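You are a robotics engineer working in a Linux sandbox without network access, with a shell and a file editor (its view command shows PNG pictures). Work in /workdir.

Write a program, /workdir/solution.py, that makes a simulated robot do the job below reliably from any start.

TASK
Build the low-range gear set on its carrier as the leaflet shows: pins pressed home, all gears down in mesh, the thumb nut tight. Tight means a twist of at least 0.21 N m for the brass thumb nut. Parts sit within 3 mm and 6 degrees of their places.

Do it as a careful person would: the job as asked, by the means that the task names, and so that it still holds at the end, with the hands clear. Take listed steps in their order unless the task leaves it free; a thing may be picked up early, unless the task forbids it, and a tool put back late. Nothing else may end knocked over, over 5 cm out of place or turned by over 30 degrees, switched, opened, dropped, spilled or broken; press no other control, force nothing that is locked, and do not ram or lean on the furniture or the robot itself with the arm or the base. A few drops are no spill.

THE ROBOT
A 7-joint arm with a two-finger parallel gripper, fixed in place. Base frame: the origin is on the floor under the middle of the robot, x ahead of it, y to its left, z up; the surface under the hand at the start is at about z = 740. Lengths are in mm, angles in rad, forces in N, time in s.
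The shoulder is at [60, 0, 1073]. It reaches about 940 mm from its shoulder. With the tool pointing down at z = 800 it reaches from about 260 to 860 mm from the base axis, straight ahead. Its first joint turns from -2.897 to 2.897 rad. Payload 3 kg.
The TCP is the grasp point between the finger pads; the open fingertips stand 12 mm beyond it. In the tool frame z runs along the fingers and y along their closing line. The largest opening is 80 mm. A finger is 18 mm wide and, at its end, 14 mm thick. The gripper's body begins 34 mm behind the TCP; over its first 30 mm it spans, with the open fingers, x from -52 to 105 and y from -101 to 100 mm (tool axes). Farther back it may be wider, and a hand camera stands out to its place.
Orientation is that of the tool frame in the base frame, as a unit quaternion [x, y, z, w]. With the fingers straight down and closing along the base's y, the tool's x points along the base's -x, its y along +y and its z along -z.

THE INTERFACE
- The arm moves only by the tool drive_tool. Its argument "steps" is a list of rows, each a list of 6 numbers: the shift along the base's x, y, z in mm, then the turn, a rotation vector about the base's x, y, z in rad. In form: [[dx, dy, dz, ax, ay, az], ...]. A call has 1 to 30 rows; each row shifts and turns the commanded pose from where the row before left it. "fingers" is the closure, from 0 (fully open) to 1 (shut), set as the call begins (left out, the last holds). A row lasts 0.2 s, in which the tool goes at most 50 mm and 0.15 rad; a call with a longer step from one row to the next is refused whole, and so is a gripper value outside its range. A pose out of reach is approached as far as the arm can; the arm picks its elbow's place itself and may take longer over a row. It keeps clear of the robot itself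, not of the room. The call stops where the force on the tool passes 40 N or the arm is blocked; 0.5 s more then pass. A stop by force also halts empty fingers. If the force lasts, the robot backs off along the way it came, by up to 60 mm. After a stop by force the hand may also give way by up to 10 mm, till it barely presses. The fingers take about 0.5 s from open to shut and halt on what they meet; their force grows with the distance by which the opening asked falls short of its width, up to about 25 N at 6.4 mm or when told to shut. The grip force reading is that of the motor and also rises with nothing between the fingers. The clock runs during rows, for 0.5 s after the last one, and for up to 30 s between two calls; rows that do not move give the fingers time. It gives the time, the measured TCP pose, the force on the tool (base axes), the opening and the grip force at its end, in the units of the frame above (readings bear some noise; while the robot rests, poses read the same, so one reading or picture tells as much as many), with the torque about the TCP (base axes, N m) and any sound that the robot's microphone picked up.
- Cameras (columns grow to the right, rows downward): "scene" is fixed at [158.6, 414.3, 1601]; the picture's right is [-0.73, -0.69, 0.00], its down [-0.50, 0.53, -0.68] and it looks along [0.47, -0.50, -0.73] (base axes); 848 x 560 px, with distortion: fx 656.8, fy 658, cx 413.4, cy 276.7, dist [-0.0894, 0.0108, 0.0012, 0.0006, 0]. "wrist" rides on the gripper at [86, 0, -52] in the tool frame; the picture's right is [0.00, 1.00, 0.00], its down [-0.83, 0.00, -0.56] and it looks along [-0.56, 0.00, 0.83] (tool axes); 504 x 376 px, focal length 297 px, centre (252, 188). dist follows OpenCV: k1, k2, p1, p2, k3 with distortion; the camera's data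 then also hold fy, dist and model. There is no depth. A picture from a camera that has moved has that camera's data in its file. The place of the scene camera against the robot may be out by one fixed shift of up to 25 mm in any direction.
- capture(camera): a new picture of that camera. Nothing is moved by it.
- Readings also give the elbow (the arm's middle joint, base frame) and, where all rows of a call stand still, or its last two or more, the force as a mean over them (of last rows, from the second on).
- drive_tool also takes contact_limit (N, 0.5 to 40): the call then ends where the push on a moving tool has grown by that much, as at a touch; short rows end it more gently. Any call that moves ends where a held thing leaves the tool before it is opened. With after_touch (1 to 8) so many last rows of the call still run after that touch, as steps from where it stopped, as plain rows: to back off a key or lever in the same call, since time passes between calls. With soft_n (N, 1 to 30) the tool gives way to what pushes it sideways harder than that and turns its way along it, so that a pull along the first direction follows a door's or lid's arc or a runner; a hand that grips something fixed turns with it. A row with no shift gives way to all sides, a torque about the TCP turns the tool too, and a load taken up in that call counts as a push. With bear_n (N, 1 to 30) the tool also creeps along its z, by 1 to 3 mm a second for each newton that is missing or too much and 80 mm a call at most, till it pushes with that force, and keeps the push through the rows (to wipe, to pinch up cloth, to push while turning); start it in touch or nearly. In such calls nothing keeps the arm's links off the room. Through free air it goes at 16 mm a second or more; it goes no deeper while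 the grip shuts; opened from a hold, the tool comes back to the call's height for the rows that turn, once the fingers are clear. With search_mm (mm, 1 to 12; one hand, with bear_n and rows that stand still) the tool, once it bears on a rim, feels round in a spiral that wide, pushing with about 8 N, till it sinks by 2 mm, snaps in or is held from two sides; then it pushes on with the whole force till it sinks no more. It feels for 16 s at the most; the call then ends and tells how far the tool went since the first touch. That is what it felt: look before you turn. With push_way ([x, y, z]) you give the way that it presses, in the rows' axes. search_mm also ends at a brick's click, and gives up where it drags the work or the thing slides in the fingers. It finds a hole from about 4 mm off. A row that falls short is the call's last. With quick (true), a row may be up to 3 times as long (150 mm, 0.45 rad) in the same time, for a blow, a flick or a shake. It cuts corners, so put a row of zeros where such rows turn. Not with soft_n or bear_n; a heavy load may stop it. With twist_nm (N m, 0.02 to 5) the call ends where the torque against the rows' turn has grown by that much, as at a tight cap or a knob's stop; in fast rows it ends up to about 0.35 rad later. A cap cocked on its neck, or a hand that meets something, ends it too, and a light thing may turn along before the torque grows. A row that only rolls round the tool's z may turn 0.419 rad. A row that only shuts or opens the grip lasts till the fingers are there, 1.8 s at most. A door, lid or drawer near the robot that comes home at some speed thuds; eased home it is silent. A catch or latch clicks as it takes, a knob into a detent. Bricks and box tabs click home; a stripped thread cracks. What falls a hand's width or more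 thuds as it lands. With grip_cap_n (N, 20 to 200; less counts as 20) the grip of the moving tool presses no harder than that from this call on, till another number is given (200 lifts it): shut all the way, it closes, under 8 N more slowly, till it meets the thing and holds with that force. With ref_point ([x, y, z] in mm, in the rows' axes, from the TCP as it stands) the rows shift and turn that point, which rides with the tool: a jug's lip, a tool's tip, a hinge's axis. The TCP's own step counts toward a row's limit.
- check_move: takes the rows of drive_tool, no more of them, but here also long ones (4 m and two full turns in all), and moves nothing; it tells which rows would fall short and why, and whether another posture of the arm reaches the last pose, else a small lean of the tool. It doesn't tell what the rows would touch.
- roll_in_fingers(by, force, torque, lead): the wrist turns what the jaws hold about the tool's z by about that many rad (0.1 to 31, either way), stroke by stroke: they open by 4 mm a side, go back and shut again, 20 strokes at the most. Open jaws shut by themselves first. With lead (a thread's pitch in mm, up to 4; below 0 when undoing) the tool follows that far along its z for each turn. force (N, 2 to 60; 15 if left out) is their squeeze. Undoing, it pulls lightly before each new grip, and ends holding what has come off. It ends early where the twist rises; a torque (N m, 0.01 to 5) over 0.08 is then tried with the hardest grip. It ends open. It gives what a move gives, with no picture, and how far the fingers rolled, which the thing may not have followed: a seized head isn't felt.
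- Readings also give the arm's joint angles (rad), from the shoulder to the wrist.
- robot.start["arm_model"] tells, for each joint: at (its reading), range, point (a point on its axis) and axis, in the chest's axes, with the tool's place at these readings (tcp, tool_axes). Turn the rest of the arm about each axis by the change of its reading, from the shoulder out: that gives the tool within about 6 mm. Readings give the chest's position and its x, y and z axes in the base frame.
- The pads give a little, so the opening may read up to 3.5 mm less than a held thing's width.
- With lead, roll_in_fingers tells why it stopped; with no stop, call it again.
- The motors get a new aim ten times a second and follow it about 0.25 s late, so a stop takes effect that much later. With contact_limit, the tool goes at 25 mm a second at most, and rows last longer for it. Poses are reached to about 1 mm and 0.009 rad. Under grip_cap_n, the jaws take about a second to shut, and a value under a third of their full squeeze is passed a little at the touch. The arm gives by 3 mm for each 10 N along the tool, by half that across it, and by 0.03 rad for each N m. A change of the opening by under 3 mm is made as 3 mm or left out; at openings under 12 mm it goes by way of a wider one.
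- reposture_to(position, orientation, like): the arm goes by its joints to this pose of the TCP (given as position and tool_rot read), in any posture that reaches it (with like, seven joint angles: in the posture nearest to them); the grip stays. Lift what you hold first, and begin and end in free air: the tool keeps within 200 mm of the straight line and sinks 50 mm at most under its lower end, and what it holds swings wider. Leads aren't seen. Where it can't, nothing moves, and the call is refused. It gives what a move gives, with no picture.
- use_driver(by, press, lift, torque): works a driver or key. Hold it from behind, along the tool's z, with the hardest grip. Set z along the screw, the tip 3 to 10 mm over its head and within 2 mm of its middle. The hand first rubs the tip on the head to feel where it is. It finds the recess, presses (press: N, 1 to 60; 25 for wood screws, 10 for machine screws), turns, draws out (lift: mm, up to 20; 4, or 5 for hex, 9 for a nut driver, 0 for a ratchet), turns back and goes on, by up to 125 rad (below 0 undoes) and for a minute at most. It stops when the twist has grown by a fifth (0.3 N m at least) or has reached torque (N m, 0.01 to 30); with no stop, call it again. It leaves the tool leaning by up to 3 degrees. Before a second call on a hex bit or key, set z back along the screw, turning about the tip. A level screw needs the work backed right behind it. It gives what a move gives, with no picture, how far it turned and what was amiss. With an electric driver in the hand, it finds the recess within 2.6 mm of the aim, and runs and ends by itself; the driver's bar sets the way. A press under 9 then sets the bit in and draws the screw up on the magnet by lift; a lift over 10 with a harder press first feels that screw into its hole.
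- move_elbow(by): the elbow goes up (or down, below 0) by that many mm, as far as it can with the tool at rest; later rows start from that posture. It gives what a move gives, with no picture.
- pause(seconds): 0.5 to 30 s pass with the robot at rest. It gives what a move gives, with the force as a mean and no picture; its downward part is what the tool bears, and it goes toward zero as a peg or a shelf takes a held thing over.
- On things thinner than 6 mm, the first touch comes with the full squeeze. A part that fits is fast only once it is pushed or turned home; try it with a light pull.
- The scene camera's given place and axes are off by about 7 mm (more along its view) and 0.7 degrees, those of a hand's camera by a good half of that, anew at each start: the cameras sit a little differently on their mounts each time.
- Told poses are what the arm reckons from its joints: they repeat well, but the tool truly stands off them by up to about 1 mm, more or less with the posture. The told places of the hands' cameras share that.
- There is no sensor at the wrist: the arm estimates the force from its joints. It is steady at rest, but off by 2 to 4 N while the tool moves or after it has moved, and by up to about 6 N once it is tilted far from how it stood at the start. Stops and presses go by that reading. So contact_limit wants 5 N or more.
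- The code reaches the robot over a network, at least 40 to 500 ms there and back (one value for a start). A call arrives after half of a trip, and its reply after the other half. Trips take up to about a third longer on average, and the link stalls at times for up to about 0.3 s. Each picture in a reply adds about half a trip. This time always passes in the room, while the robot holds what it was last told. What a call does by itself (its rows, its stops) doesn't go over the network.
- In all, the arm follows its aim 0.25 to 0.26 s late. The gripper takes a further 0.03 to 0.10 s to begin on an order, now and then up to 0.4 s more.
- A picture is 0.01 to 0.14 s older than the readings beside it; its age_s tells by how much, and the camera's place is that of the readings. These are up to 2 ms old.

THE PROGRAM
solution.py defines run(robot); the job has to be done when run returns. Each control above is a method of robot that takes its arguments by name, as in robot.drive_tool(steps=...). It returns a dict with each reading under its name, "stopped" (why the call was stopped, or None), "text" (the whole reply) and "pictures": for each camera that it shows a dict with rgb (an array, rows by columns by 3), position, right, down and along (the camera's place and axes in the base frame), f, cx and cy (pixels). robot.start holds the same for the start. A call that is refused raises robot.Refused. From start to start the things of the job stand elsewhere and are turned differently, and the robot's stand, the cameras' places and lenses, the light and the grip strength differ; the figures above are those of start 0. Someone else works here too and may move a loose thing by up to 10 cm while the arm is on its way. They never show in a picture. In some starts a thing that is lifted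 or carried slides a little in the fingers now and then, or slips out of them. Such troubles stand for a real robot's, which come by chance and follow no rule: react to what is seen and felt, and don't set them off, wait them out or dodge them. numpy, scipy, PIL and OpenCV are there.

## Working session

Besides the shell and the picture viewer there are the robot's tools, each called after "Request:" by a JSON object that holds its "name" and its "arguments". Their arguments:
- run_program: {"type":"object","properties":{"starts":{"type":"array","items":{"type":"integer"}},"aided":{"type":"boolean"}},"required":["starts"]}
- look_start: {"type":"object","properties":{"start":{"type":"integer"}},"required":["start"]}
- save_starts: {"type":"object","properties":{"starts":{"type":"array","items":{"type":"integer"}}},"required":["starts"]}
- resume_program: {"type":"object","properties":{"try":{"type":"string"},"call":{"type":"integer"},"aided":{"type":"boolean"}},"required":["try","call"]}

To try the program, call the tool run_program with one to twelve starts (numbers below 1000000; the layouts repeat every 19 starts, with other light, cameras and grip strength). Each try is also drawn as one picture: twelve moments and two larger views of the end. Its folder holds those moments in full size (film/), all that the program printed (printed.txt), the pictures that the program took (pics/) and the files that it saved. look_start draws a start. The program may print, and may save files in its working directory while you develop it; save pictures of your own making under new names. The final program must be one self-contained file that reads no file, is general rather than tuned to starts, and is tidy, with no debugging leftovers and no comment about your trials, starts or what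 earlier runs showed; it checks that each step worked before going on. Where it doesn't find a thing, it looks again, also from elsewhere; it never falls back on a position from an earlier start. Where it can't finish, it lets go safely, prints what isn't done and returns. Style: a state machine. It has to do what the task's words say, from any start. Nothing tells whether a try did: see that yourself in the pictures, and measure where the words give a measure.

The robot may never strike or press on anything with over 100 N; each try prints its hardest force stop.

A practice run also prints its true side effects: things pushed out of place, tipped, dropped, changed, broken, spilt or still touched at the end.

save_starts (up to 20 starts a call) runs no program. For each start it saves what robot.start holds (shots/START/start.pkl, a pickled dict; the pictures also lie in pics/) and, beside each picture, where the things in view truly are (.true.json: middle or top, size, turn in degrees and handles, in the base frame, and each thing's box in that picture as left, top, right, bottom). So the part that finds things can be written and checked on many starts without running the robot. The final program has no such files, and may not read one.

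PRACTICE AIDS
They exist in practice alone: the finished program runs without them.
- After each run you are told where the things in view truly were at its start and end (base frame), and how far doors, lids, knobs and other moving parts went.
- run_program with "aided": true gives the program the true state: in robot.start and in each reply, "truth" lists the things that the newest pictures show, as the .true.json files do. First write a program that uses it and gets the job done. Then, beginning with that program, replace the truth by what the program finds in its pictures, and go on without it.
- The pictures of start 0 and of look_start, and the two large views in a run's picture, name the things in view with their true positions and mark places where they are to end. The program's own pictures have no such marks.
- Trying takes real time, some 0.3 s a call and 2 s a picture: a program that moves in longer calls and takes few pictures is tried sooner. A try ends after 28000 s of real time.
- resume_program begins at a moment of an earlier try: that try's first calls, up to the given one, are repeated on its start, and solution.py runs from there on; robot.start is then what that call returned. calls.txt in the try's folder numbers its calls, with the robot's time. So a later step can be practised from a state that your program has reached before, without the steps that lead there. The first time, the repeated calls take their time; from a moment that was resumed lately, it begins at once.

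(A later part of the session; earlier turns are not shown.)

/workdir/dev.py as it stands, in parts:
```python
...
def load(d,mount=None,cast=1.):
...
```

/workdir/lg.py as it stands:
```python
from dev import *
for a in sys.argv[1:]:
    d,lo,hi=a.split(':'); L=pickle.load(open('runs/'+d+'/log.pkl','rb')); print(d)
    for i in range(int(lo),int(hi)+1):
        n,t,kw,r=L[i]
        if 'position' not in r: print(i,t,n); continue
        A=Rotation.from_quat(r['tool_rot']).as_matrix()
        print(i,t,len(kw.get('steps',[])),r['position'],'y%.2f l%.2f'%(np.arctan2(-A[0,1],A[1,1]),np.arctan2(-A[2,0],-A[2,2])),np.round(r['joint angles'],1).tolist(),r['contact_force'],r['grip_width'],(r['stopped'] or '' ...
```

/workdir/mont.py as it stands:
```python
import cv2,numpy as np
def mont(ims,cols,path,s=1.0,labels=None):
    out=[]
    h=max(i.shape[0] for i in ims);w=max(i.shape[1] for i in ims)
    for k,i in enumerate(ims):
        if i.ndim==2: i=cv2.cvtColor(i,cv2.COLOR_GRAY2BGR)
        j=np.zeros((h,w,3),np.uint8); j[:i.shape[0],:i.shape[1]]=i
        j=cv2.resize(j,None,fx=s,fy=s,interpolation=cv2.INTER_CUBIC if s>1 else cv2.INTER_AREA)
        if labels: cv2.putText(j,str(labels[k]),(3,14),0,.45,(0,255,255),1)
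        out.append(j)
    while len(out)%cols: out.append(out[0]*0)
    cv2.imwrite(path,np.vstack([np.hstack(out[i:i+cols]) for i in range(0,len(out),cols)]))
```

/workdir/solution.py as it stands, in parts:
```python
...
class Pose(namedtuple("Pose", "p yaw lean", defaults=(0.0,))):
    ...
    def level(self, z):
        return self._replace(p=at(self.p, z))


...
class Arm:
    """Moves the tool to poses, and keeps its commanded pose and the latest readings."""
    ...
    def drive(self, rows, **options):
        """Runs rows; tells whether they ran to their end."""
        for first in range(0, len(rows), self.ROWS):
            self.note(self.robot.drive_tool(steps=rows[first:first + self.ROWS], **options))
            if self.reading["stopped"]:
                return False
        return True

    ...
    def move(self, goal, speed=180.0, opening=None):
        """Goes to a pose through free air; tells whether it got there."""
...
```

Request:
{"name": "run_program", "arguments": {"starts": [41,38,39,40]}}

```text
start 41: the program ran to its end; ended at 1464 s after 666 calls; force stops 0; side effects: none; picture: runs/041_start41/film.png
truly, at the start (base frame, mm): bronze bush middle [576.0, -193.0, 756.0], turned -49.0 degrees; planet gear middle [467.0, -39.0, 750.0], turned 166.0 degrees; bronze bush middle [506.0, -169.0, 756.0], turned -87.0 degrees; planet gear middle [782.0, 26.0, 750.0], turned 82.0 degrees; bronze bush middle [634.0, -173.0, 756.0], turned -179.0 degrees; planet gear middle [496.0, -107.0, 750.0], turned 175.0 degrees; bronze bush middle [671.0, -214.0, 756.0], turned 5.0 degrees; planet gear middle [604.0, -428.0, 750.0], turned 83.0 degrees; thrust bearing middle [891.0, 288.0, 745.0], turned 71.0 degrees;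 sun gear middle [707.0, 198.0, 750.0], turned 130.0 degrees; ring gear middle [586.0, 191.0, 750.0], turned -91.0 degrees; carrier cross middle [636.0, 415.0, 752.0], turned 38.0 degrees; planet pin middle [757.0, -142.0, 770.0], turned -84.0 degrees; planet pin middle [762.0, -185.0, 770.0], turned -84.0 degrees; planet pin middle [767.0, -229.0, 770.0], turned -84.0 degrees; planet pin middle [771.0, -273.0, 770.0], turned -84.0 degrees
truly, at the end (base frame, mm): planet gear middle [638.0, 49.0, 800.0], turned -141.0 degrees; planet gear middle [582.0, 48.0, 800.0], turned -140.0 degrees; planet gear middle [582.0, -9.0, 800.0], turned 88.0 degrees; planet gear middle [638.0, -9.0, 800.0], turned 76.0 degrees; sun gear middle [610.0, 20.0, 800.0], turned -153.0 degrees; ring gear middle [611.0, 20.0, 800.0], turned -23.0 degrees; carrier cross middle [610.0, 20.0, 824.0], turned 90.0 degrees; planet pin middle [582.0, 48.0, 796.0], turned 60.0 degrees; planet pin middle [582.0, -8.0, 796.0], turned -167.0 degrees; planet pin middle [638.0, -8.0, 796.0], turned -103.0 degrees; planet pin middle [638.0, 48.0, 796.0], turned -14.0 degrees; brass thumb nut middle [610.0, 20.0, 844.0], turned -55.0 degrees; leaflet middle [925.0, 18.0, 873.0], turned -89.0 degrees

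start 38: the program ran to its end; ended at 1190 s after 622 calls; force stops 1, the hardest at 40 N; side effects: none; picture: runs/041_start38/film.png
truly, at the start (base frame, mm): bronze bush middle [613.0, -1.0, 756.0], turned -48.0 degrees; planet gear middle [551.0, -362.0, 750.0], turned -82.0 degrees; bronze bush middle [381.0, -489.0, 756.0], turned -157.0 degrees; planet gear middle [758.0, -387.0, 750.0], turned 75.0 degrees; bronze bush middle [700.0, -235.0, 756.0], turned -68.0 degrees; planet gear middle [517.0, -435.0, 750.0], turned -171.0 degrees; bronze bush middle [485.0, -271.0, 756.0], turned -154.0 degrees; planet gear middle [590.0, -524.0, 750.0], turned -164.0 degrees; thrust bearing middle [709.0, -84.0, 745.0], turned 118.0 degrees; sun gear middle [836.0, 193.0, 750.0], turned -79.0 degrees; ring gear middle [398.0, 2.0, 750.0], turned 122.0 degrees; carrier cross middle [599.0, 235.0, 752.0], turned 126.0 degrees; planet pin middle [654.0, -329.0, 770.0], turned -91.0 degrees; planet pin middle [653.0, -373.0, 770.0], turned -91.0 degrees; planet pin middle [652.0, -417.0, 770.0], turned -91.0 degrees; planet pin middle [652.0, -461.0, 770.0], turned -91.0 degrees
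truly, at the end (base frame, mm): bronze bush middle [532.0, -158.0, 796.0], turned 164.0 degrees; planet gear middle [588.0, -158.0, 800.0], turned -91.0 degrees; planet gear middle [588.0, -102.0, 800.0], turned 130.0 degrees; planet gear middle [532.0, -158.0, 800.0], turned 107.0 degrees; planet gear middle [532.0, -101.0, 800.0], turned 16.0 degrees; sun gear middle [560.0, -130.0, 800.0], turned -125.0 degrees; ring gear middle [560.0, -129.0, 800.0], turned 124.0 degrees; carrier cross middle [560.0, -130.0, 824.0], turned 180.0 degrees; planet pin middle [588.0, -102.0, 796.0], turned -17.0 degrees; planet pin middle [532.0, -102.0, 796.0], turned 80.0 degrees; planet pin middle [532.0, -158.0, 796.0], turned 177.0 degrees; planet pin middle [588.0, -158.0, 796.0], turned -95.0 degrees; brass thumb nut middle [560.0, -130.0, 844.0], turned 171.0 degrees; leaflet middle [862.0, -119.0, 873.0], turned -88.0 degrees; pin holder middle [653.0, -394.0, 750.0], turned -91.0 degrees

start 39: the program ran to its end; ended at 1405 s after 668 calls; force stops 0; side effects: none; picture: runs/041_start39/film.png
truly, at the start (base frame, mm): bronze bush middle [487.0, 311.0, 756.0], turned -99.0 degrees; planet gear middle [792.0, 145.0, 750.0], turned -77.0 degrees; bronze bush middle [493.0, 655.0, 756.0], turned 23.0 degrees; planet gear middle [557.0, 410.0, 750.0], turned -131.0 degrees; bronze bush middle [820.0, 293.0, 756.0], turned 124.0 degrees; planet gear middle [465.0, 221.0, 750.0], turned 55.0 degrees; bronze bush middle [552.0, 108.0, 756.0], turned -30.0 degrees; planet gear middle [625.0, 446.0, 750.0], turned -116.0 degrees; thrust bearing middle [207.0, 709.0, 745.0], turned -101.0 degrees; sun gear middle [440.0, 706.0, 750.0], turned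 -133.0 degrees; ring gear middle [307.0, 629.0, 750.0], turned 132.0 degrees; carrier cross middle [159.0, 809.0, 752.0], turned -45.0 degrees; planet pin middle [639.0, 362.0, 770.0], turned -56.0 degrees; planet pin middle [664.0, 325.0, 770.0], turned -56.0 degrees; planet pin middle [689.0, 289.0, 770.0], turned -56.0 degrees; planet pin middle [714.0, 253.0, 770.0], turned -56.0 degrees
truly, at the end (base frame, mm): planet gear middle [452.0, 441.0, 800.0], turned 161.0 degrees; planet gear middle [453.0, 520.0, 800.0], turned -153.0 degrees; planet gear middle [492.0, 480.0, 800.0], turned 25.0 degrees; planet gear middle [413.0, 480.0, 800.0], turned 30.0 degrees; thrust bearing middle [453.0, 481.0, 785.0], turned -44.0 degrees; sun gear middle [453.0, 480.0, 800.0], turned -86.0 degrees; ring gear middle [453.0, 479.0, 800.0], turned -163.0 degrees; carrier cross middle [452.0, 481.0, 824.0], turned 45.0 degrees; planet pin middle [453.0, 521.0, 796.0], turned -4.0 degrees; planet pin middle [413.0, 481.0, 796.0], turned 121.0 degrees; planet pin middle [493.0, 481.0, 796.0], turned -60.0 degrees; brass thumb nut middle [453.0, 481.0, 844.0], turned -132.0 degrees; leaflet middle [671.0, 699.0, 873.0], turned -45.0 degrees; pin holder middle [676.0, 308.0, 750.0], turned -56.0 degrees

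start 40: the program ran to its end; ended at 1258 s after 599 calls; force stops 0; side effects: none; picture: runs/041_start40/film.png
truly, at the start (base frame, mm): bronze bush middle [606.0, -365.0, 756.0], turned 13.0 degrees; planet gear middle [579.0, -498.0, 750.0], turned -132.0 degrees; bronze bush middle [443.0, -501.0, 756.0], turned -169.0 degrees; planet gear middle [731.0, -334.0, 750.0], turned -17.0 degrees; bronze bush middle [520.0, -292.0, 756.0], turned -150.0 degrees; planet gear middle [444.0, -363.0, 750.0], turned 45.0 degrees; bronze bush middle [734.0, -161.0, 756.0], turned 113.0 degrees; planet gear middle [577.0, -310.0, 750.0], turned -57.0 degrees; thrust bearing middle [722.0, -78.0, 745.0], turned -41.0 degrees; sun gear middle [797.0, 204.0, 750.0], turned 134.0 degrees; ring gear middle [479.0, 42.0, 750.0], turned 133.0 degrees; carrier cross middle [526.0, 204.0, 752.0], turned 100.0 degrees; planet pin middle [670.0, -289.0, 770.0], turned -90.0 degrees; planet pin middle [670.0, -333.0, 770.0], turned -90.0 degrees; planet pin middle [670.0, -377.0, 770.0], turned -90.0 degrees; planet pin middle [670.0, -421.0, 770.0], turned -90.0 degrees
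truly, at the end (base frame, mm): planet gear middle [532.0, -102.0, 800.0], turned 33.0 degrees; planet gear middle [588.0, -101.0, 800.0], turned 59.0 degrees; planet gear middle [589.0, -158.0, 800.0], turned 39.0 degrees; planet gear middle [532.0, -158.0, 800.0], turned -145.0 degrees; sun gear middle [560.0, -130.0, 800.0], turned 120.0 degrees; ring gear middle [560.0, -129.0, 800.0], turned 130.0 degrees; carrier cross middle [561.0, -130.0, 824.0], turned 90.0 degrees; planet pin middle [588.0, -102.0, 796.0], turned -17.0 degrees; planet pin middle [532.0, -102.0, 796.0], turned 79.0 degrees; planet pin middle [532.0, -158.0, 796.0], turned -180.0 degrees; planet pin middle [588.0, -158.0, 796.0], turned -100.0 degrees; brass thumb nut middle [560.0, -130.0, 844.0], turned 17.0 degrees; leaflet middle [874.0, -126.0, 873.0], turned -89.0 degrees; pin holder middle [670.0, -355.0, 750.0], turned -90.0 degrees
```

```bash
cd /workdir && python3 rep.py 041
```

```text
== 041_start38
  #162 doubt bush13
   examine bush13 seen bush [ 345.8 -417.   756. ] tilt 0 score 0.83 true None
  #336 park sun8
   fit ring3 #515 fingers: 0.75 [558.7 -70.3 819.2] [0.4 1.9 -0.5] 16.9 passed its limit at 40 N (the
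   finish 0 The gear set is built.
   pops: {'fit bush': '#195 #227 #258'}
== 041_start39
  #260 park bush10
  #333 park sun8
  #564 park cross2
   finish 0 The gear set is built.
   pops: {'fit bush': '#177 #207 #238 #282', 'fit planet': '#415 #463', 'press_pins ': '#663'}
== 041_start40
   finish 0 The gear set is built.
   pops: {'press_pins pin': '#57', 'fit bush': '#177 #208 #239', 'fit cross': '#507'}
== 041_start41
  #295 park bearing9
  #333 doubt sun8
   examine sun8 seen sun gear [669.6 249.3 750. ] tilt 0 score 0.84 true None
   finish 0 The gear set is built.
   pops: {'press_pins pin': '#120', 'fit bush': '#183 #240 #272', 'fit planet': '#486', 'fit ring': '#534', 'press_pins cross': '#548 #557'}
```

View /workdir/runs/041_start41/film.png

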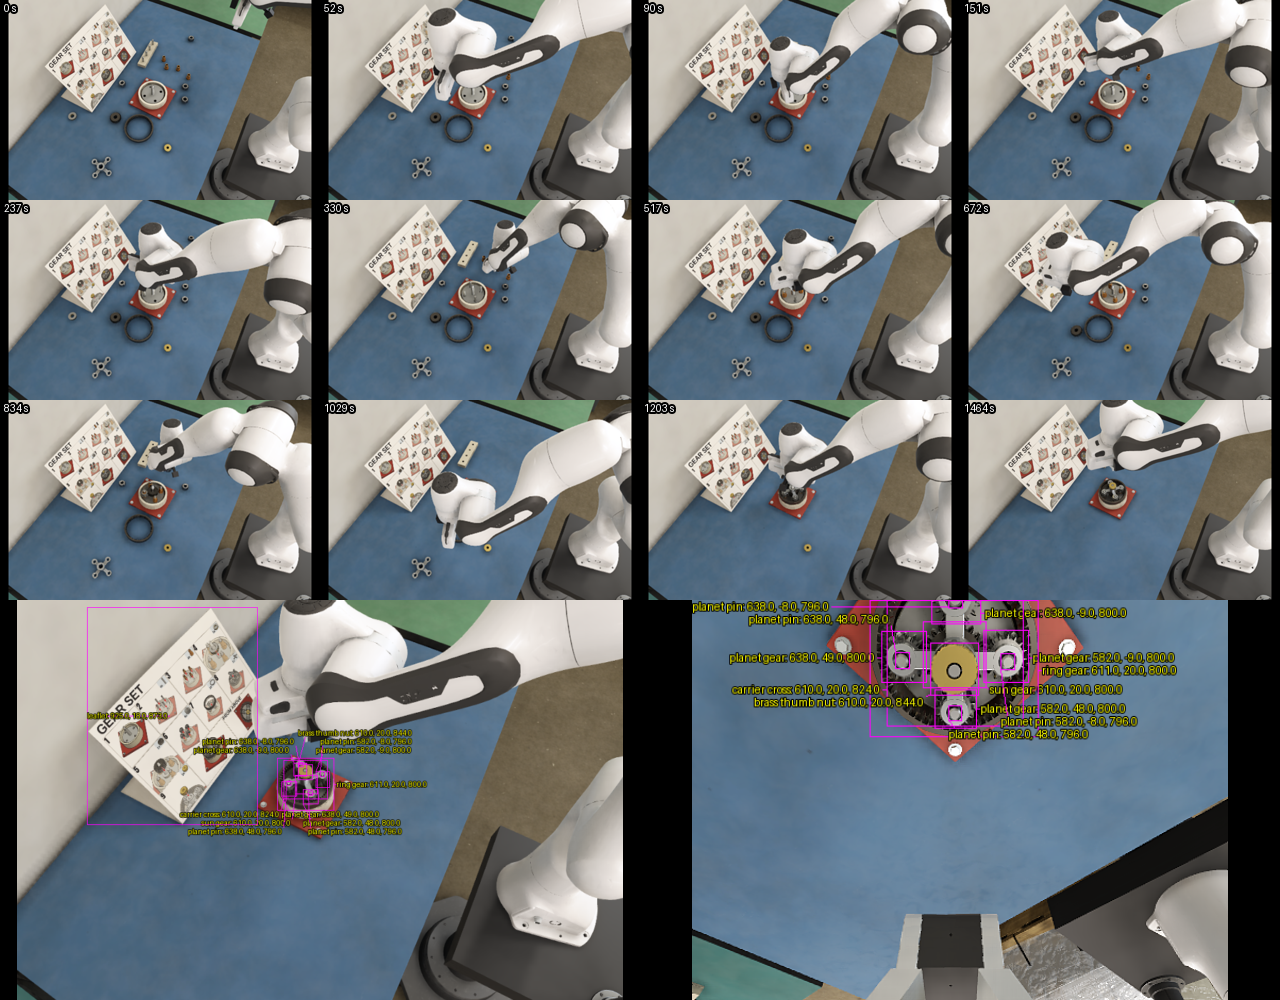

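```bash
cd /workdir && grep -v '^ *$' runs/041_start39/printed.txt | tail -42 | cut -c1-190; grep -n -A12 '#546\|#544' runs/041_start41/printed.txt | head -40 | cut -c1-190
```

```text
1206 #570 choose carrier cross 2
1206 #570 sight carrier cross 2
      ok reposture [-0.2  0.3 -0.1] [0.611, 0.585, 0.85, 1.868, -0.229, 0.899, -1.504] [1.262, 0.414, 0.12, 1.868, 0.253, 0.901, -1.812] 2.1000000000001364
1215 #576 pick carrier cross 2 [133.2 625.9 740. ] [ 1.5  0.  15. ]
1223 #580 carry carrier cross 2 [ 0.2  0.  22.4] 31.4
1241 #586 align carrier cross 2
      truth inhand [0. 0. 0.] tilt -1
1245 #588 fit carrier cross 2 [ 0.2  0.  22.4] 31.4
1268 #590 check_seat carrier cross 2
1283 #594 press_pins thumb nut 1
1283 #594 record thumb nut 1
1299 #602 choose thumb nut 1
1299 #602 sight thumb nut 1
1307 #606 pick thumb nut 1 [257.3 365.7 740. ] [ 1.1  0.  15. ]
1313 #610 carry thumb nut 1 [-0.4  0.  14.3] 31.2
1326 #616 align thumb nut 1
      truth inhand [0. 0. 0.] tilt -1
1329 #618 fit thumb nut 1 [-0.4  0.  14.3] 31.2
      #619 {'contact_limit': 10} [451.8, 481.0, 859.2] [1.2, 2.8, 1.0] 31.2 changed by as much as was aske 
1334 #620 tighten thumb nut 1
1400 #622 tighten thumb nut 1
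1479 #624 tighten thumb nut 1
      #626 {'by': 20, 'lead': 1.5, 'torque': 0.3} [451.8, 480.3, 856.8] [-1.3, -2.1, -1.2] 48.2 the twist at the wrist rose to 
      #629 {'twist_nm': 0.45} [452.0, 480.2, 850.8] [-2.6, -1.5, 1.7] 31.1 the torque grew by the amount  
      #633 {'twist_nm': 0.45} [451.6, 480.1, 850.5] [-2.1, 0.0, -0.8] 30.9 the torque grew by the amount  
      #637 {'twist_nm': 0.25} [452.0, 481.0, 850.7] [-0.7, -1.7, 0.1] 31.1 the torque grew by the amount  
      #641 {'twist_nm': 0.25} [452.0, 480.9, 850.6] [-0.7, -0.5, -0.4] 31.1 the torque grew by the amount  
1643 #642 check_seat thumb nut 1
      ok highs [-0.2]
1652 #646 press_pins  0
1664 #650 press_pins  0
1674 #655 press_pins  0
1686 #659 press_pins  0
      #662 {'contact_limit': 36} [450.6, 520.5, 834.5] [-6.3, -6.9, 13.0] 0.0 None snap
      #663 {} [451.0, 520.3, 877.3] [-1.9, -0.2, -0.3] 0.0 None pop
1698 #663 press_pins  0
      #666 {'contact_limit': 36} [450.7, 520.4, 834.4] [-5.2, -3.5, 11.0] 0.0 None snap
1709 #667 press_pins  0
1709 #667 record  0
1709 #667 choose  0
1709 #667 finish  0
The gear set is built.
```

```bash
cd /workdir && for d in runs/041_start*; do echo $d; python3 - $d <<'E'
import sys,pickle,numpy as np
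L=pickle.load(open(sys.argv[1]+'/log.pkl','rb'))
for i,(n,t,kw,r) in enumerate(L):
    if r.get('heard'): print(' ',i,t,r['info'].get('kind'),r['position'],repr(r['heard']))
E
done; python3 - <<'E'
import pickle
L=pickle.load(open('/workdir/runs/041_start39/log.pkl','rb'))
print(L[662][3]['text']);print(L[663][3]['text']); print(L[622][3]['text']); print(L[617][3]['text'])
E
```

```text
runs/041_start38
  56 press_pins pin [588.8, -158.4, 835.3] 'snap'
  86 press_pins pin [532.7, -158.6, 835.3] 'snap'
  118 press_pins pin [532.5, -101.3, 835.6] 'snap'
  149 press_pins pin [589.2, -101.1, 835.4] 'snap'
  195 fit bush [588.0, -157.8, 806.2] 'pop'
  200 press_pins bush [588.8, -158.2, 835.2] 'snap'
  227 fit bush [530.2, -161.1, 806.7] 'pop'
  232 press_pins bush [532.9, -158.5, 835.1] 'snap'
  258 fit bush [532.0, -102.1, 805.1] 'pop'
  263 press_pins bush [532.0, -101.1, 835.4] 'snap'
runs/041_start39
  54 press_pins pin [491.1, 480.5, 834.7] 'snap'
  85 press_pins pin [451.3, 440.9, 834.9] 'snap'
  117 press_pins pin [411.8, 481.7, 834.9] 'snap'
  149 press_pins pin [451.8, 522.1, 835.0] 'snap'
  177 fit bush [489.7, 480.6, 805.8] 'pop'
  182 press_pins bush [491.2, 480.6, 834.8] 'snap'
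  207 fit bush [451.5, 441.2, 805.6] 'pop'
  212 press_pins bush [451.4, 441.6, 834.8] 'snap'
  238 fit bush [412.0, 481.1, 806.2] 'pop'
  243 press_pins bush [412.0, 481.4, 834.8] 'snap'
  282 fit bush [451.1, 520.6, 806.0] 'pop'
  415 fit planet gear [451.1, 441.6, 807.1] 'pop'
  429 press_pins planet gear [451.6, 441.4, 834.8] 'snap'
  463 fit planet gear [411.2, 480.8, 807.1] 'pop'
  480 press_pins planet gear [411.0, 482.1, 834.7] 'snap'
  662 press_pins thumb nut [450.6, 520.5, 834.5] 'snap'
  663 press_pins thumb nut [451.0, 520.3, 877.3] 'pop'
  666 press_pins thumb nut [450.7, 520.4, 834.4] 'snap'
runs/041_start40
  56 press_pins pin [588.5, -159.0, 835.4] 'snap'
  57 press_pins pin [587.0, -158.7, 876.5] 'pop'
  60 press_pins pin [587.3, -158.5, 835.5] 'snap'
  90 press_pins pin [532.1, -159.1, 835.4] 'snap'
  121 press_pins pin [531.3, -101.6, 835.6] 'snap'
  152 press_pins pin [588.5, -102.3, 835.7] 'snap'
  177 fit bush [588.7, -159.6, 806.1] 'pop'
  182 press_pins bush [587.6, -159.2, 835.3] 'snap'
  208 fit bush [531.8, -158.5, 805.8] 'pop'
  213 press_pins bush [531.8, -159.1, 835.4] 'snap'
  239 fit bush [531.0, -102.4, 806.4] 'pop'
  244 press_pins bush [532.7, -102.3, 835.5] 'snap'
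  507 fit carrier cross [559.5, -130.5, 834.1] 'pop'
  519 press_pins carrier cross [531.4, -158.8, 835.3] 'snap'
runs/041_start41
  56 press_pins pin [640.4, 47.3, 835.3] 'snap'
  88 press_pins pin [639.0, -9.2, 835.2] 'snap'
  119 press_pins pin [582.9, -9.2, 835.2] 'snap'
  120 press_pins pin [582.1, -9.3, 876.2] 'pop'
  123 press_pins pin [582.3, -9.4, 835.1] 'snap'
  155 press_pins pin [582.8, 47.3, 835.3] 'snap'
  183 fit bush [638.6, 47.4, 806.3] 'pop'
  188 press_pins bush [639.4, 47.2, 835.1] 'snap'
  240 fit bush [582.3, -9.3, 806.6] 'pop'
  245 press_pins bush [583.2, -9.2, 835.2] 'snap'
  272 fit bush [580.8, 48.2, 805.2] 'pop'
  277 press_pins bush [583.1, 47.6, 835.4] 'snap'
  486 fit planet gear [581.5, 48.3, 807.2] 'pop'
  507 press_pins planet gear [582.9, 48.1, 835.0] 'snap'
  534 fit ring gear [550.9, 19.7, 821.1] 'pop'
  548 press_pins ring gear [639.4, -9.0, 835.1] 'snap, pop'
  556 press_pins ring gear [583.2, -9.5, 835.3] 'snap'
  557 press_pins ring gear [582.0, -9.8, 876.9] 'pop, pop'
  560 press_pins ring gear [582.3, -9.9, 835.4] 'snap'
  655 press_pins thumb nut [638.7, -9.4, 835.1] 'snap'
time_s: 1394.8
position: [450.6, 520.5, 834.5]
tool_rot: [-0.705, 0.71, 0.001, 0.002]
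contact_force: [-6.3, -6.9, 13.0]
ft_torque: [0.09, -0.3, 0.03]
grip_width: 0.0
grasp_force: 23.0
joint angles: [0.792, 0.63, 0.143, 1.815, -0.129, 0.702, -0.557]
elbow: [228.9, 188.1, 1280.0]
joints allow a turn about the tool's z of: [3.142, -3.491]
chest position: [-0.3, -0.5, 1072.9]
chest axes: [[1.0, 0.0, 0.0003], [0.0, 1.0, 0.0004], [-0.0003, -0.0004, 1.0]]
heard: snap
time_s: 1396.3
position: [451.0, 520.3, 877.3]
tool_rot: [-0.705, 0.709, 0.001, 0.001]
contact_force: [-1.9, -0.2, -0.3]
ft_torque: [0.02, -0.28, 0.03]
grip_width: 0.0
grasp_force: 23.0
joint angles: [0.808, 0.55, 0.129, 1.819, -0.093, 0.777, -0.581]
elbow: [214.9, 176.9, 1300.0]
joints allow a turn about the tool's z of: [3.142, -3.491]
chest position: [0.0, -0.1, 1072.9]
chest axes: [[1.0, 0.0, 0.0], [0.0, 1.0, 0.0], [0.0, 0.0, 1.0]]
heard: pop
time_s: 1230.3
position: [452.1, 480.6, 855.8]
tool_rot: [0.674, 0.738, 0.002, -0.003]
contact_force: [-1.3, -1.1, -0.3]
mean force: [-1.52, -1.56, -0.48]
ft_torque: [0.15, -0.09, 0.1]
grip_width: 48.3
grasp_force: 0.0
joint angles: [1.41, 0.59, -0.55, 1.937, 0.457, 0.733, 2.07]
elbow: [140.0, 224.0, 1297.0]
chest position: [0.0, -0.1, 1072.9]
chest axes: [[1.0, 0.0, 0.0], [0.0, 1.0, 0.0], [0.0, 0.0, 1.0]]
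fingers rolled: 18.85
strokes: 7
taken
```

```bash
cd /workdir && python3 - <<'E'
import glob,pickle,re,os
for d in sorted(glob.glob('runs/0[1-4]*')):
    if not os.path.exists(d+'/log.pkl'): continue
    try: L=pickle.load(open(d+'/log.pkl','rb'))
    except Exception as e: continue
    b=0;s=''
    for i,e in enumerate(L):
        r=e[-1]
        h=re.findall('snap|pop',str(r.get('heard')))
        for x in h: b+=1 if x=='snap' else -1; s+=str(b) if b>=0 else '(%d)'%b
        if h: s+=' '
    if len(L)>300: print(d[5:],len(L),L[-1][1],'|',s, set(str(e[-1].get('heard')) for e in L)-{'None','snap','pop','snap, pop','pop, snap','pop, pop'})
E
```

```text
011_start1 485 finish | 1 2 3 4 3 4 3 4 3 4 3 4 3 4 3 4  set()
011_start11 418 finish | 1 2 3 4 3 4 3 4 3 4 3 4 3 4  set()
011_start14 426 finish | 1 2 3 4 3 4 3 4 3 4 3 4 3 4  set()
011_start15 446 pick | 1 2 3 4 3 4 3 4 3 4 3 4 3 4  {'thud'}
011_start4 492 pick | 1 2 3 4 3 4 3 4 3 4 3 2  set()
011_start6 474 finish | 1 2 3 4 3 4 3 4 3 4 3 4 3 4 3 4 32 3  set()
011_start8 574 finish | 1 2 3 4 3 4 3 4 3 4 3 4 3 4 3 4  {'thud'}
011_start9 313 pick | 1 2 3 2 3 2 3 2 3  set()
012_start14 500 align | 1 2 3 4 3 4 3 4 3 4 3 4 321 0 1 2 3 4  {'pop, pop, pop'}
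012_start4 453 align | 1 2 3 4 3 4 3 4 3 4 3 4  set()
013_start0 1208 sight |  set()
016_start1 432 finish | 1 2 3 4 3 4 3 4 3 4 3 4 3 4  set()
016_start8 492 press_pins | 1 0 1 2 3 4 3 4 3 4 3 4 3 4 3 4 32 3 4 3 4 3 4 3 4 3  set()
016_start9 423 finish | 1 2 3 4 3 4 3 4 3 4 3 4 3 4 3 4 3 4  set()
025_start10 423 finish | 1 2 3 4 3 4 3 4 3 4 3 4 3 4 3 4 3 4 32 3 4  set()
025_start13 416 finish | 1 2 3 4 3 4 3 4 3 4 3 4 3 4  set()
025_start15 480 finish | 1 2 3 4 3 4 3 4 3 4 3 4 3 4 3 4 3 4 3 4 3 4 3 4 3 4 3 4  set()
025_start16 442 finish | 1 0 1 2 3 4 3 4 3 4 3 4 3 4 3 4 3 4 3 4  set()
025_start17 387 tighten | 1 2 3 4 3 4 3 4 3 4 3 4 3 4 32 3 4  set()
025_start18 515 finish | 1 2 3 4 3 4 3 4 3 4 3 4 3 4 3 2 3 4 3 4  {'thud'}
025_start3 381 survey | 1 2 1 2 3 4 3 4 3 4 3 4  set()
025_start7 413 finish | 1 0 1 2 3 4 3 4 3 4 3 4 3 2 3 4 32 3 4  set()
029_start12 657 finish | 1 2 3 4 3 4 3 4 3 4 3 4 3 4 3210 1 2 3 4  {'pop, pop, pop, pop'}
029_start17 624 finish | 1 2 3 4 3 4 3 4 3 4 3 4 3 4 3 4 3 4 32 3 4 32 3 4  set()
029_start3 543 finish | 1 2 1 2 3 4 3 4 3 4 3 4  set()
029_start5 644 finish | 1 2 3 4 3 4 3 2 3 4  set()
030_start17 586 pick |  {'thud'}
031_start3 393 examine |  set()
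033_start3 318 x_again | (-1) 0  set()
036_start3 377 press_pins | (-1) 0  set()
039_start5 337 examine |  set()
041_start38 623 finish | 1 2 3 4 3 4 3 4 3 4  set()
041_start39 669 finish | 1 2 3 4 3 4 3 4 3 4 3 2 3 2 3 4 3 4  set()
041_start40 600 finish | 1 0 1 2 3 4 3 4 3 4 3 4 3 4  set()
041_start41 667 finish | 1 2 3 2 3 4 3 4 3 4 3 4 3 4 3 43 4 32 3 4  set()
```

```bash
cd /workdir && python3 lg.py 041_start39:280:289 041_start39:420:436 041_start41:530:562 041_start38:512:522 | cut -c1-190
```

```text
041_start39
280 align capture
281 align 3 [450.0, 520.1, 868.5] y1.57 l0.00 [0.4, 0.6, 0.5, 1.8, -0.4, 0.8, -0.4] [-0.8, -1.3, -0.3] 15.4   
282 fit 27 [451.1, 520.6, 806.0] y1.57 l0.00 [0.5, 0.8, 0.5, 1.8, -0.5, 0.7, -0.3] [-0.4, -2.1, 4.7] 15.4  pop 
283 fit 2 [451.2, 520.6, 806.0] y1.57 l0.00 [0.5, 0.8, 0.5, 1.8, -0.5, 0.7, -0.3] [-2.1, -0.1, 0.3] 24.4   
284 check_seat 5 [450.1, 520.6, 877.1] y1.57 l0.00 [0.4, 0.6, 0.5, 1.8, -0.4, 0.8, -0.4] [-1.6, -1.0, -0.6] 24.4   
285 press_pins 2 [450.1, 520.6, 877.0] y1.57 l0.00 [0.4, 0.6, 0.5, 1.8, -0.4, 0.8, -0.4] [-1.9, -1.0, -0.7] 0.0   
286 press_pins 5 [449.8, 520.6, 839.8] y1.57 l0.00 [0.5, 0.7, 0.5, 1.8, -0.5, 0.8, -0.4] [-2.0, -2.8, 0.2] 0.0   
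287 press_pins 8 [451.4, 521.4, 834.6] y1.57 l0.01 [0.5, 0.7, 0.5, 1.8, -0.5, 0.7, -0.4] [-2.6, -2.1, 11.0] 0.0   
288 press_pins 4 [449.9, 520.3, 877.5] y1.57 l0.00 [0.5, 0.6, 0.5, 1.8, -0.4, 0.8, -0.4] [-1.4, -2.2, -0.9] 0.0   
289 record 17 [450.5, 480.2, 897.4] y-0.61 l0.00 [0.7, 0.4, 0.2, 2.0, -0.1, 0.8, 1.6] [-2.2, -1.5, 0.5] 79.9   
041_start39
420 check_seat 4 [450.4, 441.3, 877.1] y-2.04 l0.00 [0.4, 0.4, 0.4, 2.1, -0.3, 0.7, -3.2] [-2.8, -1.9, 0.3] 20.6   
421 press_pins 30 [489.7, 480.0, 877.1] y0.14 l0.00 [1.1, 0.6, -0.3, 1.8, 0.2, 0.8, 0.6] [-2.0, -1.8, 1.2] 0.0   
422 press_pins 2 [490.7, 481.2, 877.3] y-0.00 l-0.00 [1.1, 0.6, -0.3, 1.8, 0.2, 0.8, 0.7] [-1.9, -1.5, -0.1] 0.0   
423 press_pins 5 [490.3, 481.3, 840.3] y-0.00 l-0.00 [1.1, 0.6, -0.3, 1.8, 0.3, 0.7, 0.7] [-2.0, -2.1, -0.3] 0.0   
424 press_pins 8 [490.3, 481.5, 835.0] y-0.00 l0.00 [1.1, 0.6, -0.3, 1.8, 0.3, 0.7, 0.7] [-7.0, -6.3, 13.6] 0.0   
425 press_pins 4 [490.5, 480.8, 877.6] y-0.00 l-0.00 [1.1, 0.6, -0.3, 1.8, 0.2, 0.8, 0.7] [-1.6, -1.3, -0.4] 0.0   
426 press_pins 30 [451.4, 442.6, 877.4] y-2.17 l-0.00 [0.4, 0.4, 0.4, 2.1, -0.3, 0.7, -3.1] [-2.9, -1.0, -0.9] 0.0   
427 press_pins 2 [450.7, 441.4, 877.1] y-2.04 l-0.00 [0.4, 0.4, 0.4, 2.1, -0.3, 0.7, -3.2] [-2.3, -1.6, 0.2] 0.0   
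428 press_pins 5 [450.5, 441.4, 840.5] y-2.04 l-0.00 [0.4, 0.5, 0.4, 2.1, -0.3, 0.6, -3.2] [-3.2, -2.6, 0.7] 0.0   
429 press_pins 8 [451.6, 441.4, 834.8] y-2.04 l-0.00 [0.4, 0.5, 0.4, 2.1, -0.3, 0.6, -3.2] [-3.6, -1.9, 12.5] 0.0  snap 
430 press_pins 4 [450.3, 441.1, 877.3] y-2.04 l-0.00 [0.4, 0.4, 0.4, 2.1, -0.3, 0.7, -3.2] [-1.2, -1.2, -0.1] 0.0   
431 press_pins 9 [410.9, 481.5, 877.7] y-3.14 l0.00 [0.7, 0.4, 0.3, 2.0, -0.2, 0.7, -2.1] [-2.5, -2.2, 0.1] 0.0   
432 press_pins 5 [410.2, 481.1, 840.5] y-3.14 l0.00 [0.7, 0.5, 0.3, 2.0, -0.2, 0.6, -2.1] [-1.5, -0.2, 0.6] 0.0   
433 press_pins 8 [410.4, 481.2, 835.0] y-3.14 l-0.00 [0.7, 0.5, 0.3, 2.0, -0.2, 0.6, -2.1] [-6.0, -5.5, 14.2] 0.0   
434 press_pins 4 [410.4, 481.0, 877.7] y-3.14 l0.00 [0.7, 0.4, 0.3, 2.0, -0.2, 0.7, -2.1] [-3.1, -1.3, 0.0] 0.0   
435 press_pins 13 [450.6, 521.6, 877.2] y1.57 l0.00 [0.9, 0.6, -0.0, 1.8, 0.0, 0.8, -0.6] [-2.7, -0.7, -1.5] 0.0   
436 press_pins 5 [450.3, 521.0, 840.1] y1.57 l0.00 [1.0, 0.6, -0.0, 1.8, 0.0, 0.7, -0.7] [-0.6, -0.4, -1.7] 0.0   
041_start41
530 carry 2 [551.2, 19.9, 906.9] y1.57 l0.00 [0.1, 0.1, -0.1, 2.4, 0.0, 0.6, -1.5] [0.8, 1.7, -5.1] 11.3   
531 align capture
532 align 4 [551.3, 19.1, 858.8] y1.57 l0.00 [0.1, 0.2, -0.1, 2.4, 0.0, 0.5, -1.6] [1.1, 0.9, -5.0] 11.3   
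533 fit 17 [551.4, 20.0, 820.9] y1.57 l-0.00 [0.1, 0.3, -0.1, 2.4, 0.0, 0.4, -1.6] [2.1, 1.1, -1.1] 11.3   
534 fit 2 [550.9, 19.7, 821.1] y1.57 l0.00 [0.1, 0.3, -0.1, 2.4, 0.1, 0.4, -1.6] [1.9, 0.5, 0.3] 20.2  pop 
535 check_seat 4 [551.3, 19.3, 877.4] y1.57 l-0.00 [0.1, 0.2, -0.1, 2.4, 0.0, 0.5, -1.5] [0.5, -0.6, -2.8] 20.2   
536 check_seat 5 [670.3, 17.4, 876.6] y1.56 l-0.00 [0.1, 0.4, -0.1, 2.0, 0.0, 0.7, -1.6] [0.7, 1.0, -0.9] 0.0   
537 check_seat 24 [670.5, 17.6, 822.3] y1.57 l-0.00 [0.1, 0.6, -0.0, 2.0, 0.0, 0.6, -1.6] [-2.4, 2.0, 5.0] 0.0   
538 check_seat 4 [669.8, 17.9, 876.3] y1.57 l-0.00 [0.1, 0.4, -0.0, 2.0, 0.0, 0.7, -1.6] [0.2, 0.2, -0.9] 0.0   
539 check_seat 5 [551.2, 19.4, 876.8] y1.57 l-0.00 [0.1, 0.2, -0.0, 2.4, 0.0, 0.5, -1.5] [0.5, 0.5, -1.9] 0.0   
540 check_seat 24 [551.5, 19.0, 822.3] y1.57 l-0.00 [0.1, 0.3, -0.1, 2.4, 0.1, 0.4, -1.6] [0.7, 0.1, 0.9] 0.0  the force on the tool changed b  
541 check_seat 4 [551.2, 19.0, 877.0] y1.57 l-0.00 [0.1, 0.2, -0.1, 2.4, 0.0, 0.5, -1.5] [-0.1, 0.1, -2.6] 0.0   
542 press_pins 7 [639.6, 46.9, 876.8] y0.79 l0.00 [0.2, 0.4, -0.2, 2.1, 0.1, 0.7, -0.8] [0.2, 0.2, -1.0] 0.0   
543 press_pins 5 [639.0, 46.7, 839.8] y0.79 l0.00 [0.2, 0.5, -0.1, 2.1, 0.1, 0.6, -0.8] [2.0, 1.5, -0.2] 0.0   
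544 press_pins 8 [638.6, 46.7, 835.1] y0.79 l0.00 [0.2, 0.5, -0.1, 2.1, 0.1, 0.6, -0.8] [-7.0, 0.6, 18.3] 0.0   
545 press_pins 4 [638.7, 46.7, 876.8] y0.79 l-0.00 [0.2, 0.4, -0.1, 2.1, 0.1, 0.7, -0.8] [1.6, -0.8, -3.1] 0.0   
546 press_pins 13 [639.0, -9.3, 876.7] y-0.79 l0.00 [0.4, 0.4, -0.4, 2.1, 0.3, 0.7, 0.6] [1.8, 1.3, -1.4] 0.0   
547 press_pins 5 [639.2, -9.4, 840.2] y-0.79 l0.00 [0.4, 0.5, -0.4, 2.1, 0.3, 0.6, 0.6] [-0.1, 0.9, -0.8] 0.0   
548 press_pins 8 [639.4, -9.0, 835.1] y-0.79 l0.00 [0.4, 0.5, -0.4, 2.1, 0.3, 0.6, 0.5] [-3.9, 1.9, 16.8] 0.0  snap, pop 
549 press_pins 4 [639.0, -9.5, 876.9] y-0.79 l0.00 [0.4, 0.4, -0.4, 2.1, 0.3, 0.7, 0.6] [1.0, 0.4, -1.2] 0.0   
550 press_pins 2 [639.9, -9.8, 876.7] y-0.79 l0.00 [0.4, 0.4, -0.4, 2.1, 0.3, 0.7, 0.6] [1.0, 1.5, -0.9] 0.0   
551 press_pins 5 [640.2, -9.5, 840.0] y-0.79 l0.00 [0.4, 0.5, -0.4, 2.1, 0.3, 0.6, 0.6] [0.2, -0.4, 0.1] 0.0   
552 press_pins 9 [639.2, -9.8, 835.4] y-0.79 l0.01 [0.4, 0.5, -0.4, 2.1, 0.3, 0.6, 0.6] [-0.8, 0.7, 15.8] 0.0   
553 press_pins 4 [639.7, -9.6, 877.0] y-0.79 l0.00 [0.4, 0.4, -0.4, 2.1, 0.3, 0.7, 0.6] [1.5, 1.1, -1.6] 0.0   
554 press_pins 9 [582.4, -9.4, 876.7] y-1.82 l0.00 [0.7, 0.3, -0.7, 2.3, 0.3, 0.6, 1.6] [0.8, 0.9, -1.4] 0.0   
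555 press_pins 5 [582.3, -9.5, 839.5] y-1.82 l0.00 [0.6, 0.4, -0.6, 2.3, 0.4, 0.5, 1.5] [1.5, 0.1, -0.8] 0.0   
556 press_pins 8 [583.2, -9.5, 835.3] y-1.82 l-0.00 [0.6, 0.4, -0.6, 2.3, 0.4, 0.5, 1.5] [-2.4, 0.9, 17.8] 0.0  snap 
557 press_pins 4 [582.0, -9.8, 876.9] y-1.82 l0.00 [0.7, 0.3, -0.7, 2.3, 0.3, 0.6, 1.6] [2.1, 0.6, -1.9] 0.0  pop, pop 
558 press_pins 2 [583.1, -9.2, 876.8] y-1.82 l0.00 [0.6, 0.3, -0.6, 2.3, 0.3, 0.6, 1.6] [1.0, 0.8, -1.5] 0.0   
559 press_pins 5 [583.7, -9.6, 839.5] y-1.82 l0.00 [0.6, 0.4, -0.6, 2.3, 0.4, 0.5, 1.5] [-0.5, 0.0, -0.6] 0.0   
560 press_pins 9 [582.3, -9.9, 835.4] y-1.82 l-0.00 [0.6, 0.4, -0.6, 2.3, 0.4, 0.5, 1.5] [-1.9, 1.3, 18.8] 0.0  snap 
561 press_pins 4 [582.6, -9.4, 876.5] y-1.82 l0.00 [0.6, 0.3, -0.6, 2.3, 0.3, 0.6, 1.6] [1.1, 0.6, -1.3] 0.0   
562 press_pins 30 [582.7, 47.2, 876.6] y2.36 l-0.00 [0.1, 0.2, 0.0, 2.3, -0.0, 0.6, -2.3] [1.3, -0.8, -2.6] 0.0   
041_start38
512 fit 3 [560.4, -69.9, 831.9] y-0.00 l0.00 [-0.4, 0.3, 0.2, 2.4, -0.2, 0.5, -0.0] [0.3, 2.0, -5.1] 10.9   
513 fit 2 [558.7, -70.0, 832.1] y0.02 l-0.00 [-0.4, 0.3, 0.2, 2.4, -0.2, 0.5, -0.0] [0.4, 1.3, -4.5] 10.9   
514 fit 6 [558.5, -70.0, 818.8] y0.02 l-0.00 [-0.4, 0.3, 0.2, 2.4, -0.2, 0.4, -0.0] [0.5, 1.9, -4.4] 10.9   
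515 fit 2 [558.7, -70.3, 819.2] y0.03 l0.00 [-0.4, 0.3, 0.2, 2.4, -0.2, 0.4, -0.0] [0.4, 1.9, -0.5] 16.9 the force on the tool passed its  
516 check_seat 4 [558.8, -69.9, 876.0] y0.03 l0.00 [-0.4, 0.2, 0.2, 2.4, -0.1, 0.6, -0.1] [0.6, 1.1, -0.2] 16.9   
517 check_seat 5 [561.9, -189.1, 875.9] y0.03 l0.00 [-0.5, 0.3, 0.2, 2.3, -0.1, 0.6, -0.3] [0.8, 2.1, 0.2] 0.0   
518 check_seat 24 [561.8, -188.9, 822.1] y0.03 l0.00 [-0.5, 0.4, 0.1, 2.3, -0.1, 0.5, -0.3] [-0.9, 1.9, 3.2] 0.0   
519 check_seat 4 [561.3, -189.0, 877.3] y0.03 l0.00 [-0.5, 0.3, 0.1, 2.3, -0.1, 0.6, -0.3] [0.8, 2.3, -0.5] 0.0   
520 check_seat 5 [557.4, -69.2, 877.3] y0.03 l-0.00 [-0.4, 0.2, 0.2, 2.4, -0.1, 0.6, -0.1] [-0.2, 0.2, 0.1] 0.0   
521 check_seat 24 [557.9, -69.8, 822.3] y0.03 l-0.00 [-0.3, 0.3, 0.2, 2.4, -0.2, 0.4, -0.1] [-3.0, 1.9, 4.9] 0.0   
522 check_seat 4 [558.1, -69.3, 877.3] y0.03 l-0.00 [-0.4, 0.2, 0.2, 2.4, -0.1, 0.6, -0.1] [0.0, 2.0, -1.0] 0.0   
```

```bash
cd /workdir && python3 - <<'E'
from dev import *
import glob
np.set_printoptions(precision=2,suppress=True)
for d in sorted(glob.glob('runs/041*')+glob.glob('runs/029*')):
    L=pickle.load(open(d+'/log.pkl','rb')); print(d)
    for i,(n,t,kw,r) in enumerate(L):
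        if t=='fit' and L[i-1][1]=='align' and r['info']['kind'] in('bush',):
            inf=r['info']; off=inf['hold'][0]
            def f(r): return (np.array(r['position'])+Rotation.from_quat(r['tool_rot']).as_matrix()@off-inf['target'])[:2]
            print(' ',i,inf['kind'],'off',off,'near',f(L[i-1][3]),'low',f(r),'open',f(L[i+1][3]),'up',f(L[i+2][3]),'dF',np.array(r['contact_force'])-L[i+1][3]['contact_force'],r.get('heard',''),L[i+1][3].get('heard',''))
E
```

```text
runs/029_start12
  157 bush off [ 0.02  0.   26.  ] near [0.13 0.09] low [-0.19  0.54] open [-0.4   0.51] up [-0.4   0.51] dF [ 1.7 -2.2 -1.2]  
  231 bush off [-0.33  0.   26.  ] near [-0.41  0.43] low [0.29 0.33] open [-0.82 -0.45] up [-0.82 -0.45] dF [-3.8 -2.7  0. ]  pop
  261 bush off [-0.26  0.   26.6 ] near [ 0.34 -0.35] low [ 0.54 -0.05] open [-0.7   0.86] up [-0.7   0.86] dF [0.1 0.7 0.2]  
  290 bush off [ 0.27  0.   26.5 ] near [-0.35 -0.04] low [0.05 0.76] open [-0.56 -0.15] up [-0.57 -0.25] dF [ 0.5  1.4 -2.7]  pop
runs/029_start17
  156 bush off [-0.17  0.   25.59] near [-0.36  0.04] low [-0.06 -0.16] open [-0.66  0.04] up [-0.74  0.59] dF [-0.7 -0.2  2.6]  
  179 bush off [ 0.21  0.   26.4 ] near [0.37 1.55] low [1.08 0.4 ] open [1.08 0.35] up [0.17 1.74] dF [ 2.6 -4.   1.5] pop 
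  205 bush off [-0.17  0.   26.38] near [0.78 0.51] low [ 0.91 -0.36] open [0.91 0.14] up [0.81 0.54] dF [ 0.3 -1.2  0.4] pop 
  231 bush off [-0.52  0.   26.09] near [-0.13 -0.77] low [ 0.07 -0.97] open [ 0.27 -0.87] up [-0.03 -0.47] dF [-0.5  0.2  3.1] pop 
runs/029_start3
  160 bush off [ 0.19  0.   26.4 ] near [-0.15 -0.38] low [-0.03 -0.33] open [-0.43 -0.43] up [-0.53  0.07] dF [0.6 0.  1.7]  
  182 bush off [ 0.09  0.   25.  ] near [-0.26  0.7 ] low [ 0.19 -0.29] open [ 0.14 -0.3 ] up [-0.76 -0.1 ] dF [-0.1 -3.1  5.7] pop 
  208 bush off [-0.24  0.   25.2 ] near [-0.1   0.87] low [ 0.05 -0.41] open [-0.31 -1.56] up [-0.31 -1.56] dF [ 0.4 -1.4 -0.7] pop 
  235 bush off [-0.32  0.   25.2 ] near [-0.2  -0.56] low [ 0.1  -0.66] open [ 0.09 -0.4 ] up [-0.16  0.02] dF [-0.7 -0.7  2.7] pop 
runs/029_start5
  159 bush off [ 0.08  0.   25.8 ] near [ 0.59 -0.08] low [0.59 0.47] open [0.59 0.42] up [-0.01  0.42] dF [-1.2 -1.   3.5]  
  183 bush off [ 0.17  0.   25.8 ] near [0.05 0.53] low [0.19 0.36] open [0.15 0.33] up [ 0.25 -0.17] dF [-1.6 -1.   3.7]  
  205 bush off [ 0.62  0.   25.6 ] near [-0.61 -0.11] low [-0.16  0.29] open [-0.21  0.19] up [-0.01 -0.11] dF [-1.2 -1.   4.7]  
  227 bush off [ 0.4  0.  25.7] near [0.29 0.42] low [0.19 0.32] open [0.19 0.22] up [-0.01  0.02] dF [-0.9 -0.8  3.3]  
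runs/041_start38
  194 bush off [ 0.14  0.   26.01] near [-0.12 -0.03] low [-0.32 -0.23] open [-0.36 -0.14] up [-0.36 -0.14] dF [-1.1  0.4  0.8]  pop
  226 bush off [ 0.73  0.   26.09] near [-0.06 -0.18] low [ 0.23 -0.88] open [-1.04 -2.38] up [-1.14 -2.38] dF [-1.2  0.   1.3]  pop
  258 bush off [ 0.07  0.   25.3 ] near [0.32 0.3 ] low [ 0.4  -0.95] open [ 0.54 -0.95] up [0.53 1.01] dF [ 0.4 -2.9  1.1] pop 
  289 bush off [ 0.08  0.   26.09] near [ 0.57 -0.45] low [ 0.2  -0.62] open [ 0.27 -0.65] up [ 0.27 -0.95] dF [-1.4 -0.1  3.8]  
runs/041_start39
  177 bush off [-1.    0.   26.09] near [-0.36 -0.82] low [-0.21 -0.22] open [-0.21 -0.32] up [-0.26 -0.62] dF [-0.4 -0.7  3.6] pop 
  207 bush off [-0.43  0.   25.4 ] near [-0.35  0.01] low [0.54 0.36] open [0.54 0.46] up [-0.48  0.19] dF [3.8 1.1 1.8] pop 
  238 bush off [-0.47  0.   25.5 ] near [-0.02  0.22] low [0.83 0.57] open [0.83 0.52] up [-0.07  0.62] dF [ 2.9 -2.6  1.2] pop 
  282 bush off [-0.28  0.   25.6 ] near [-0.58 -0.14] low [0.56 0.33] open [0.62 0.36] up [-0.48  0.36] dF [ 1.7 -2.   4.4] pop 
runs/041_start40
  177 bush off [ 0.84  0.   26.2 ] near [0.  0.3] low [ 0.6 -0.1] open [0.5 0. ] up [0.7 0.3] dF [-1.4  0.7  4.9] pop 
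  208 bush off [-0.38  0.   26.  ] near [-0.01 -0.81] low [ 0.73 -0.09] open [ 0.66 -0.07] up [ 0.06 -0.27] dF [-1.1  0.6  3.3] pop 
  239 bush off [ 0.64  0.   26.4 ] near [ 0.27 -0.3 ] low [ 0.47 -0.5 ] open [ 0.57 -0.6 ] up [ 0.12 -0.42] dF [0.6 0.  0.7] pop 
  269 bush off [ 0.32  0.   25.5 ] near [ 0.57 -0.17] low [0.77 0.13] open [ 0.37 -0.07] up [-0.23 -0.27] dF [-0.6 -0.9  0.8]  
runs/041_start41
  183 bush off [-0.38  0.   26.1 ] near [-0.18 -0.08] low [0.08 0.82] open [0.02 0.82] up [-0.08 -0.18] dF [-3.   2.3  4.5] pop 
  213 bush off [-0.41  0.   26.2 ] near [-0.48  0.47] low [-0.08  0.57] open [-0.69  0.26] up [-0.57  0.61] dF [-1.1 -2.6  2.1]  
  240 bush off [-0.3  0.  26.4] near [ 0.05 -0.39] low [0.35 0.01] open [ 0.38 -0.13] up [-0.22 -0.23] dF [-2.   0.9  3.5] pop 
  271 bush off [ 0.27  0.   25.3 ] near [-0.01 -0.28] low [-0.19  0.56] open [-1.1   0.93] up [-1.    0.93] dF [ 0.4 -0.8 -1.3]  pop
```

```bash
cd /workdir && cat > exp5.py <<'E'

np.set_printoptions(precision=2, suppress=True, linewidth=200)
def run(robot):
    arm = Arm(robot); arm.move(arm.aim.level(852), speed=30)
    def show(): r = arm.reading; print(r['position'], r.get('mean force'), r['ft_torque'], r['grip_width'], r.get('heard', ''))
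    for k in range(22):
        arm.drive([[0, 0, -1 if k < 10 else -3, 0, 0, 0]] + [arm.STILL] * 2); show()
E
cat src/*.py exp5.py > solution.py
```

```text
(no output)
```

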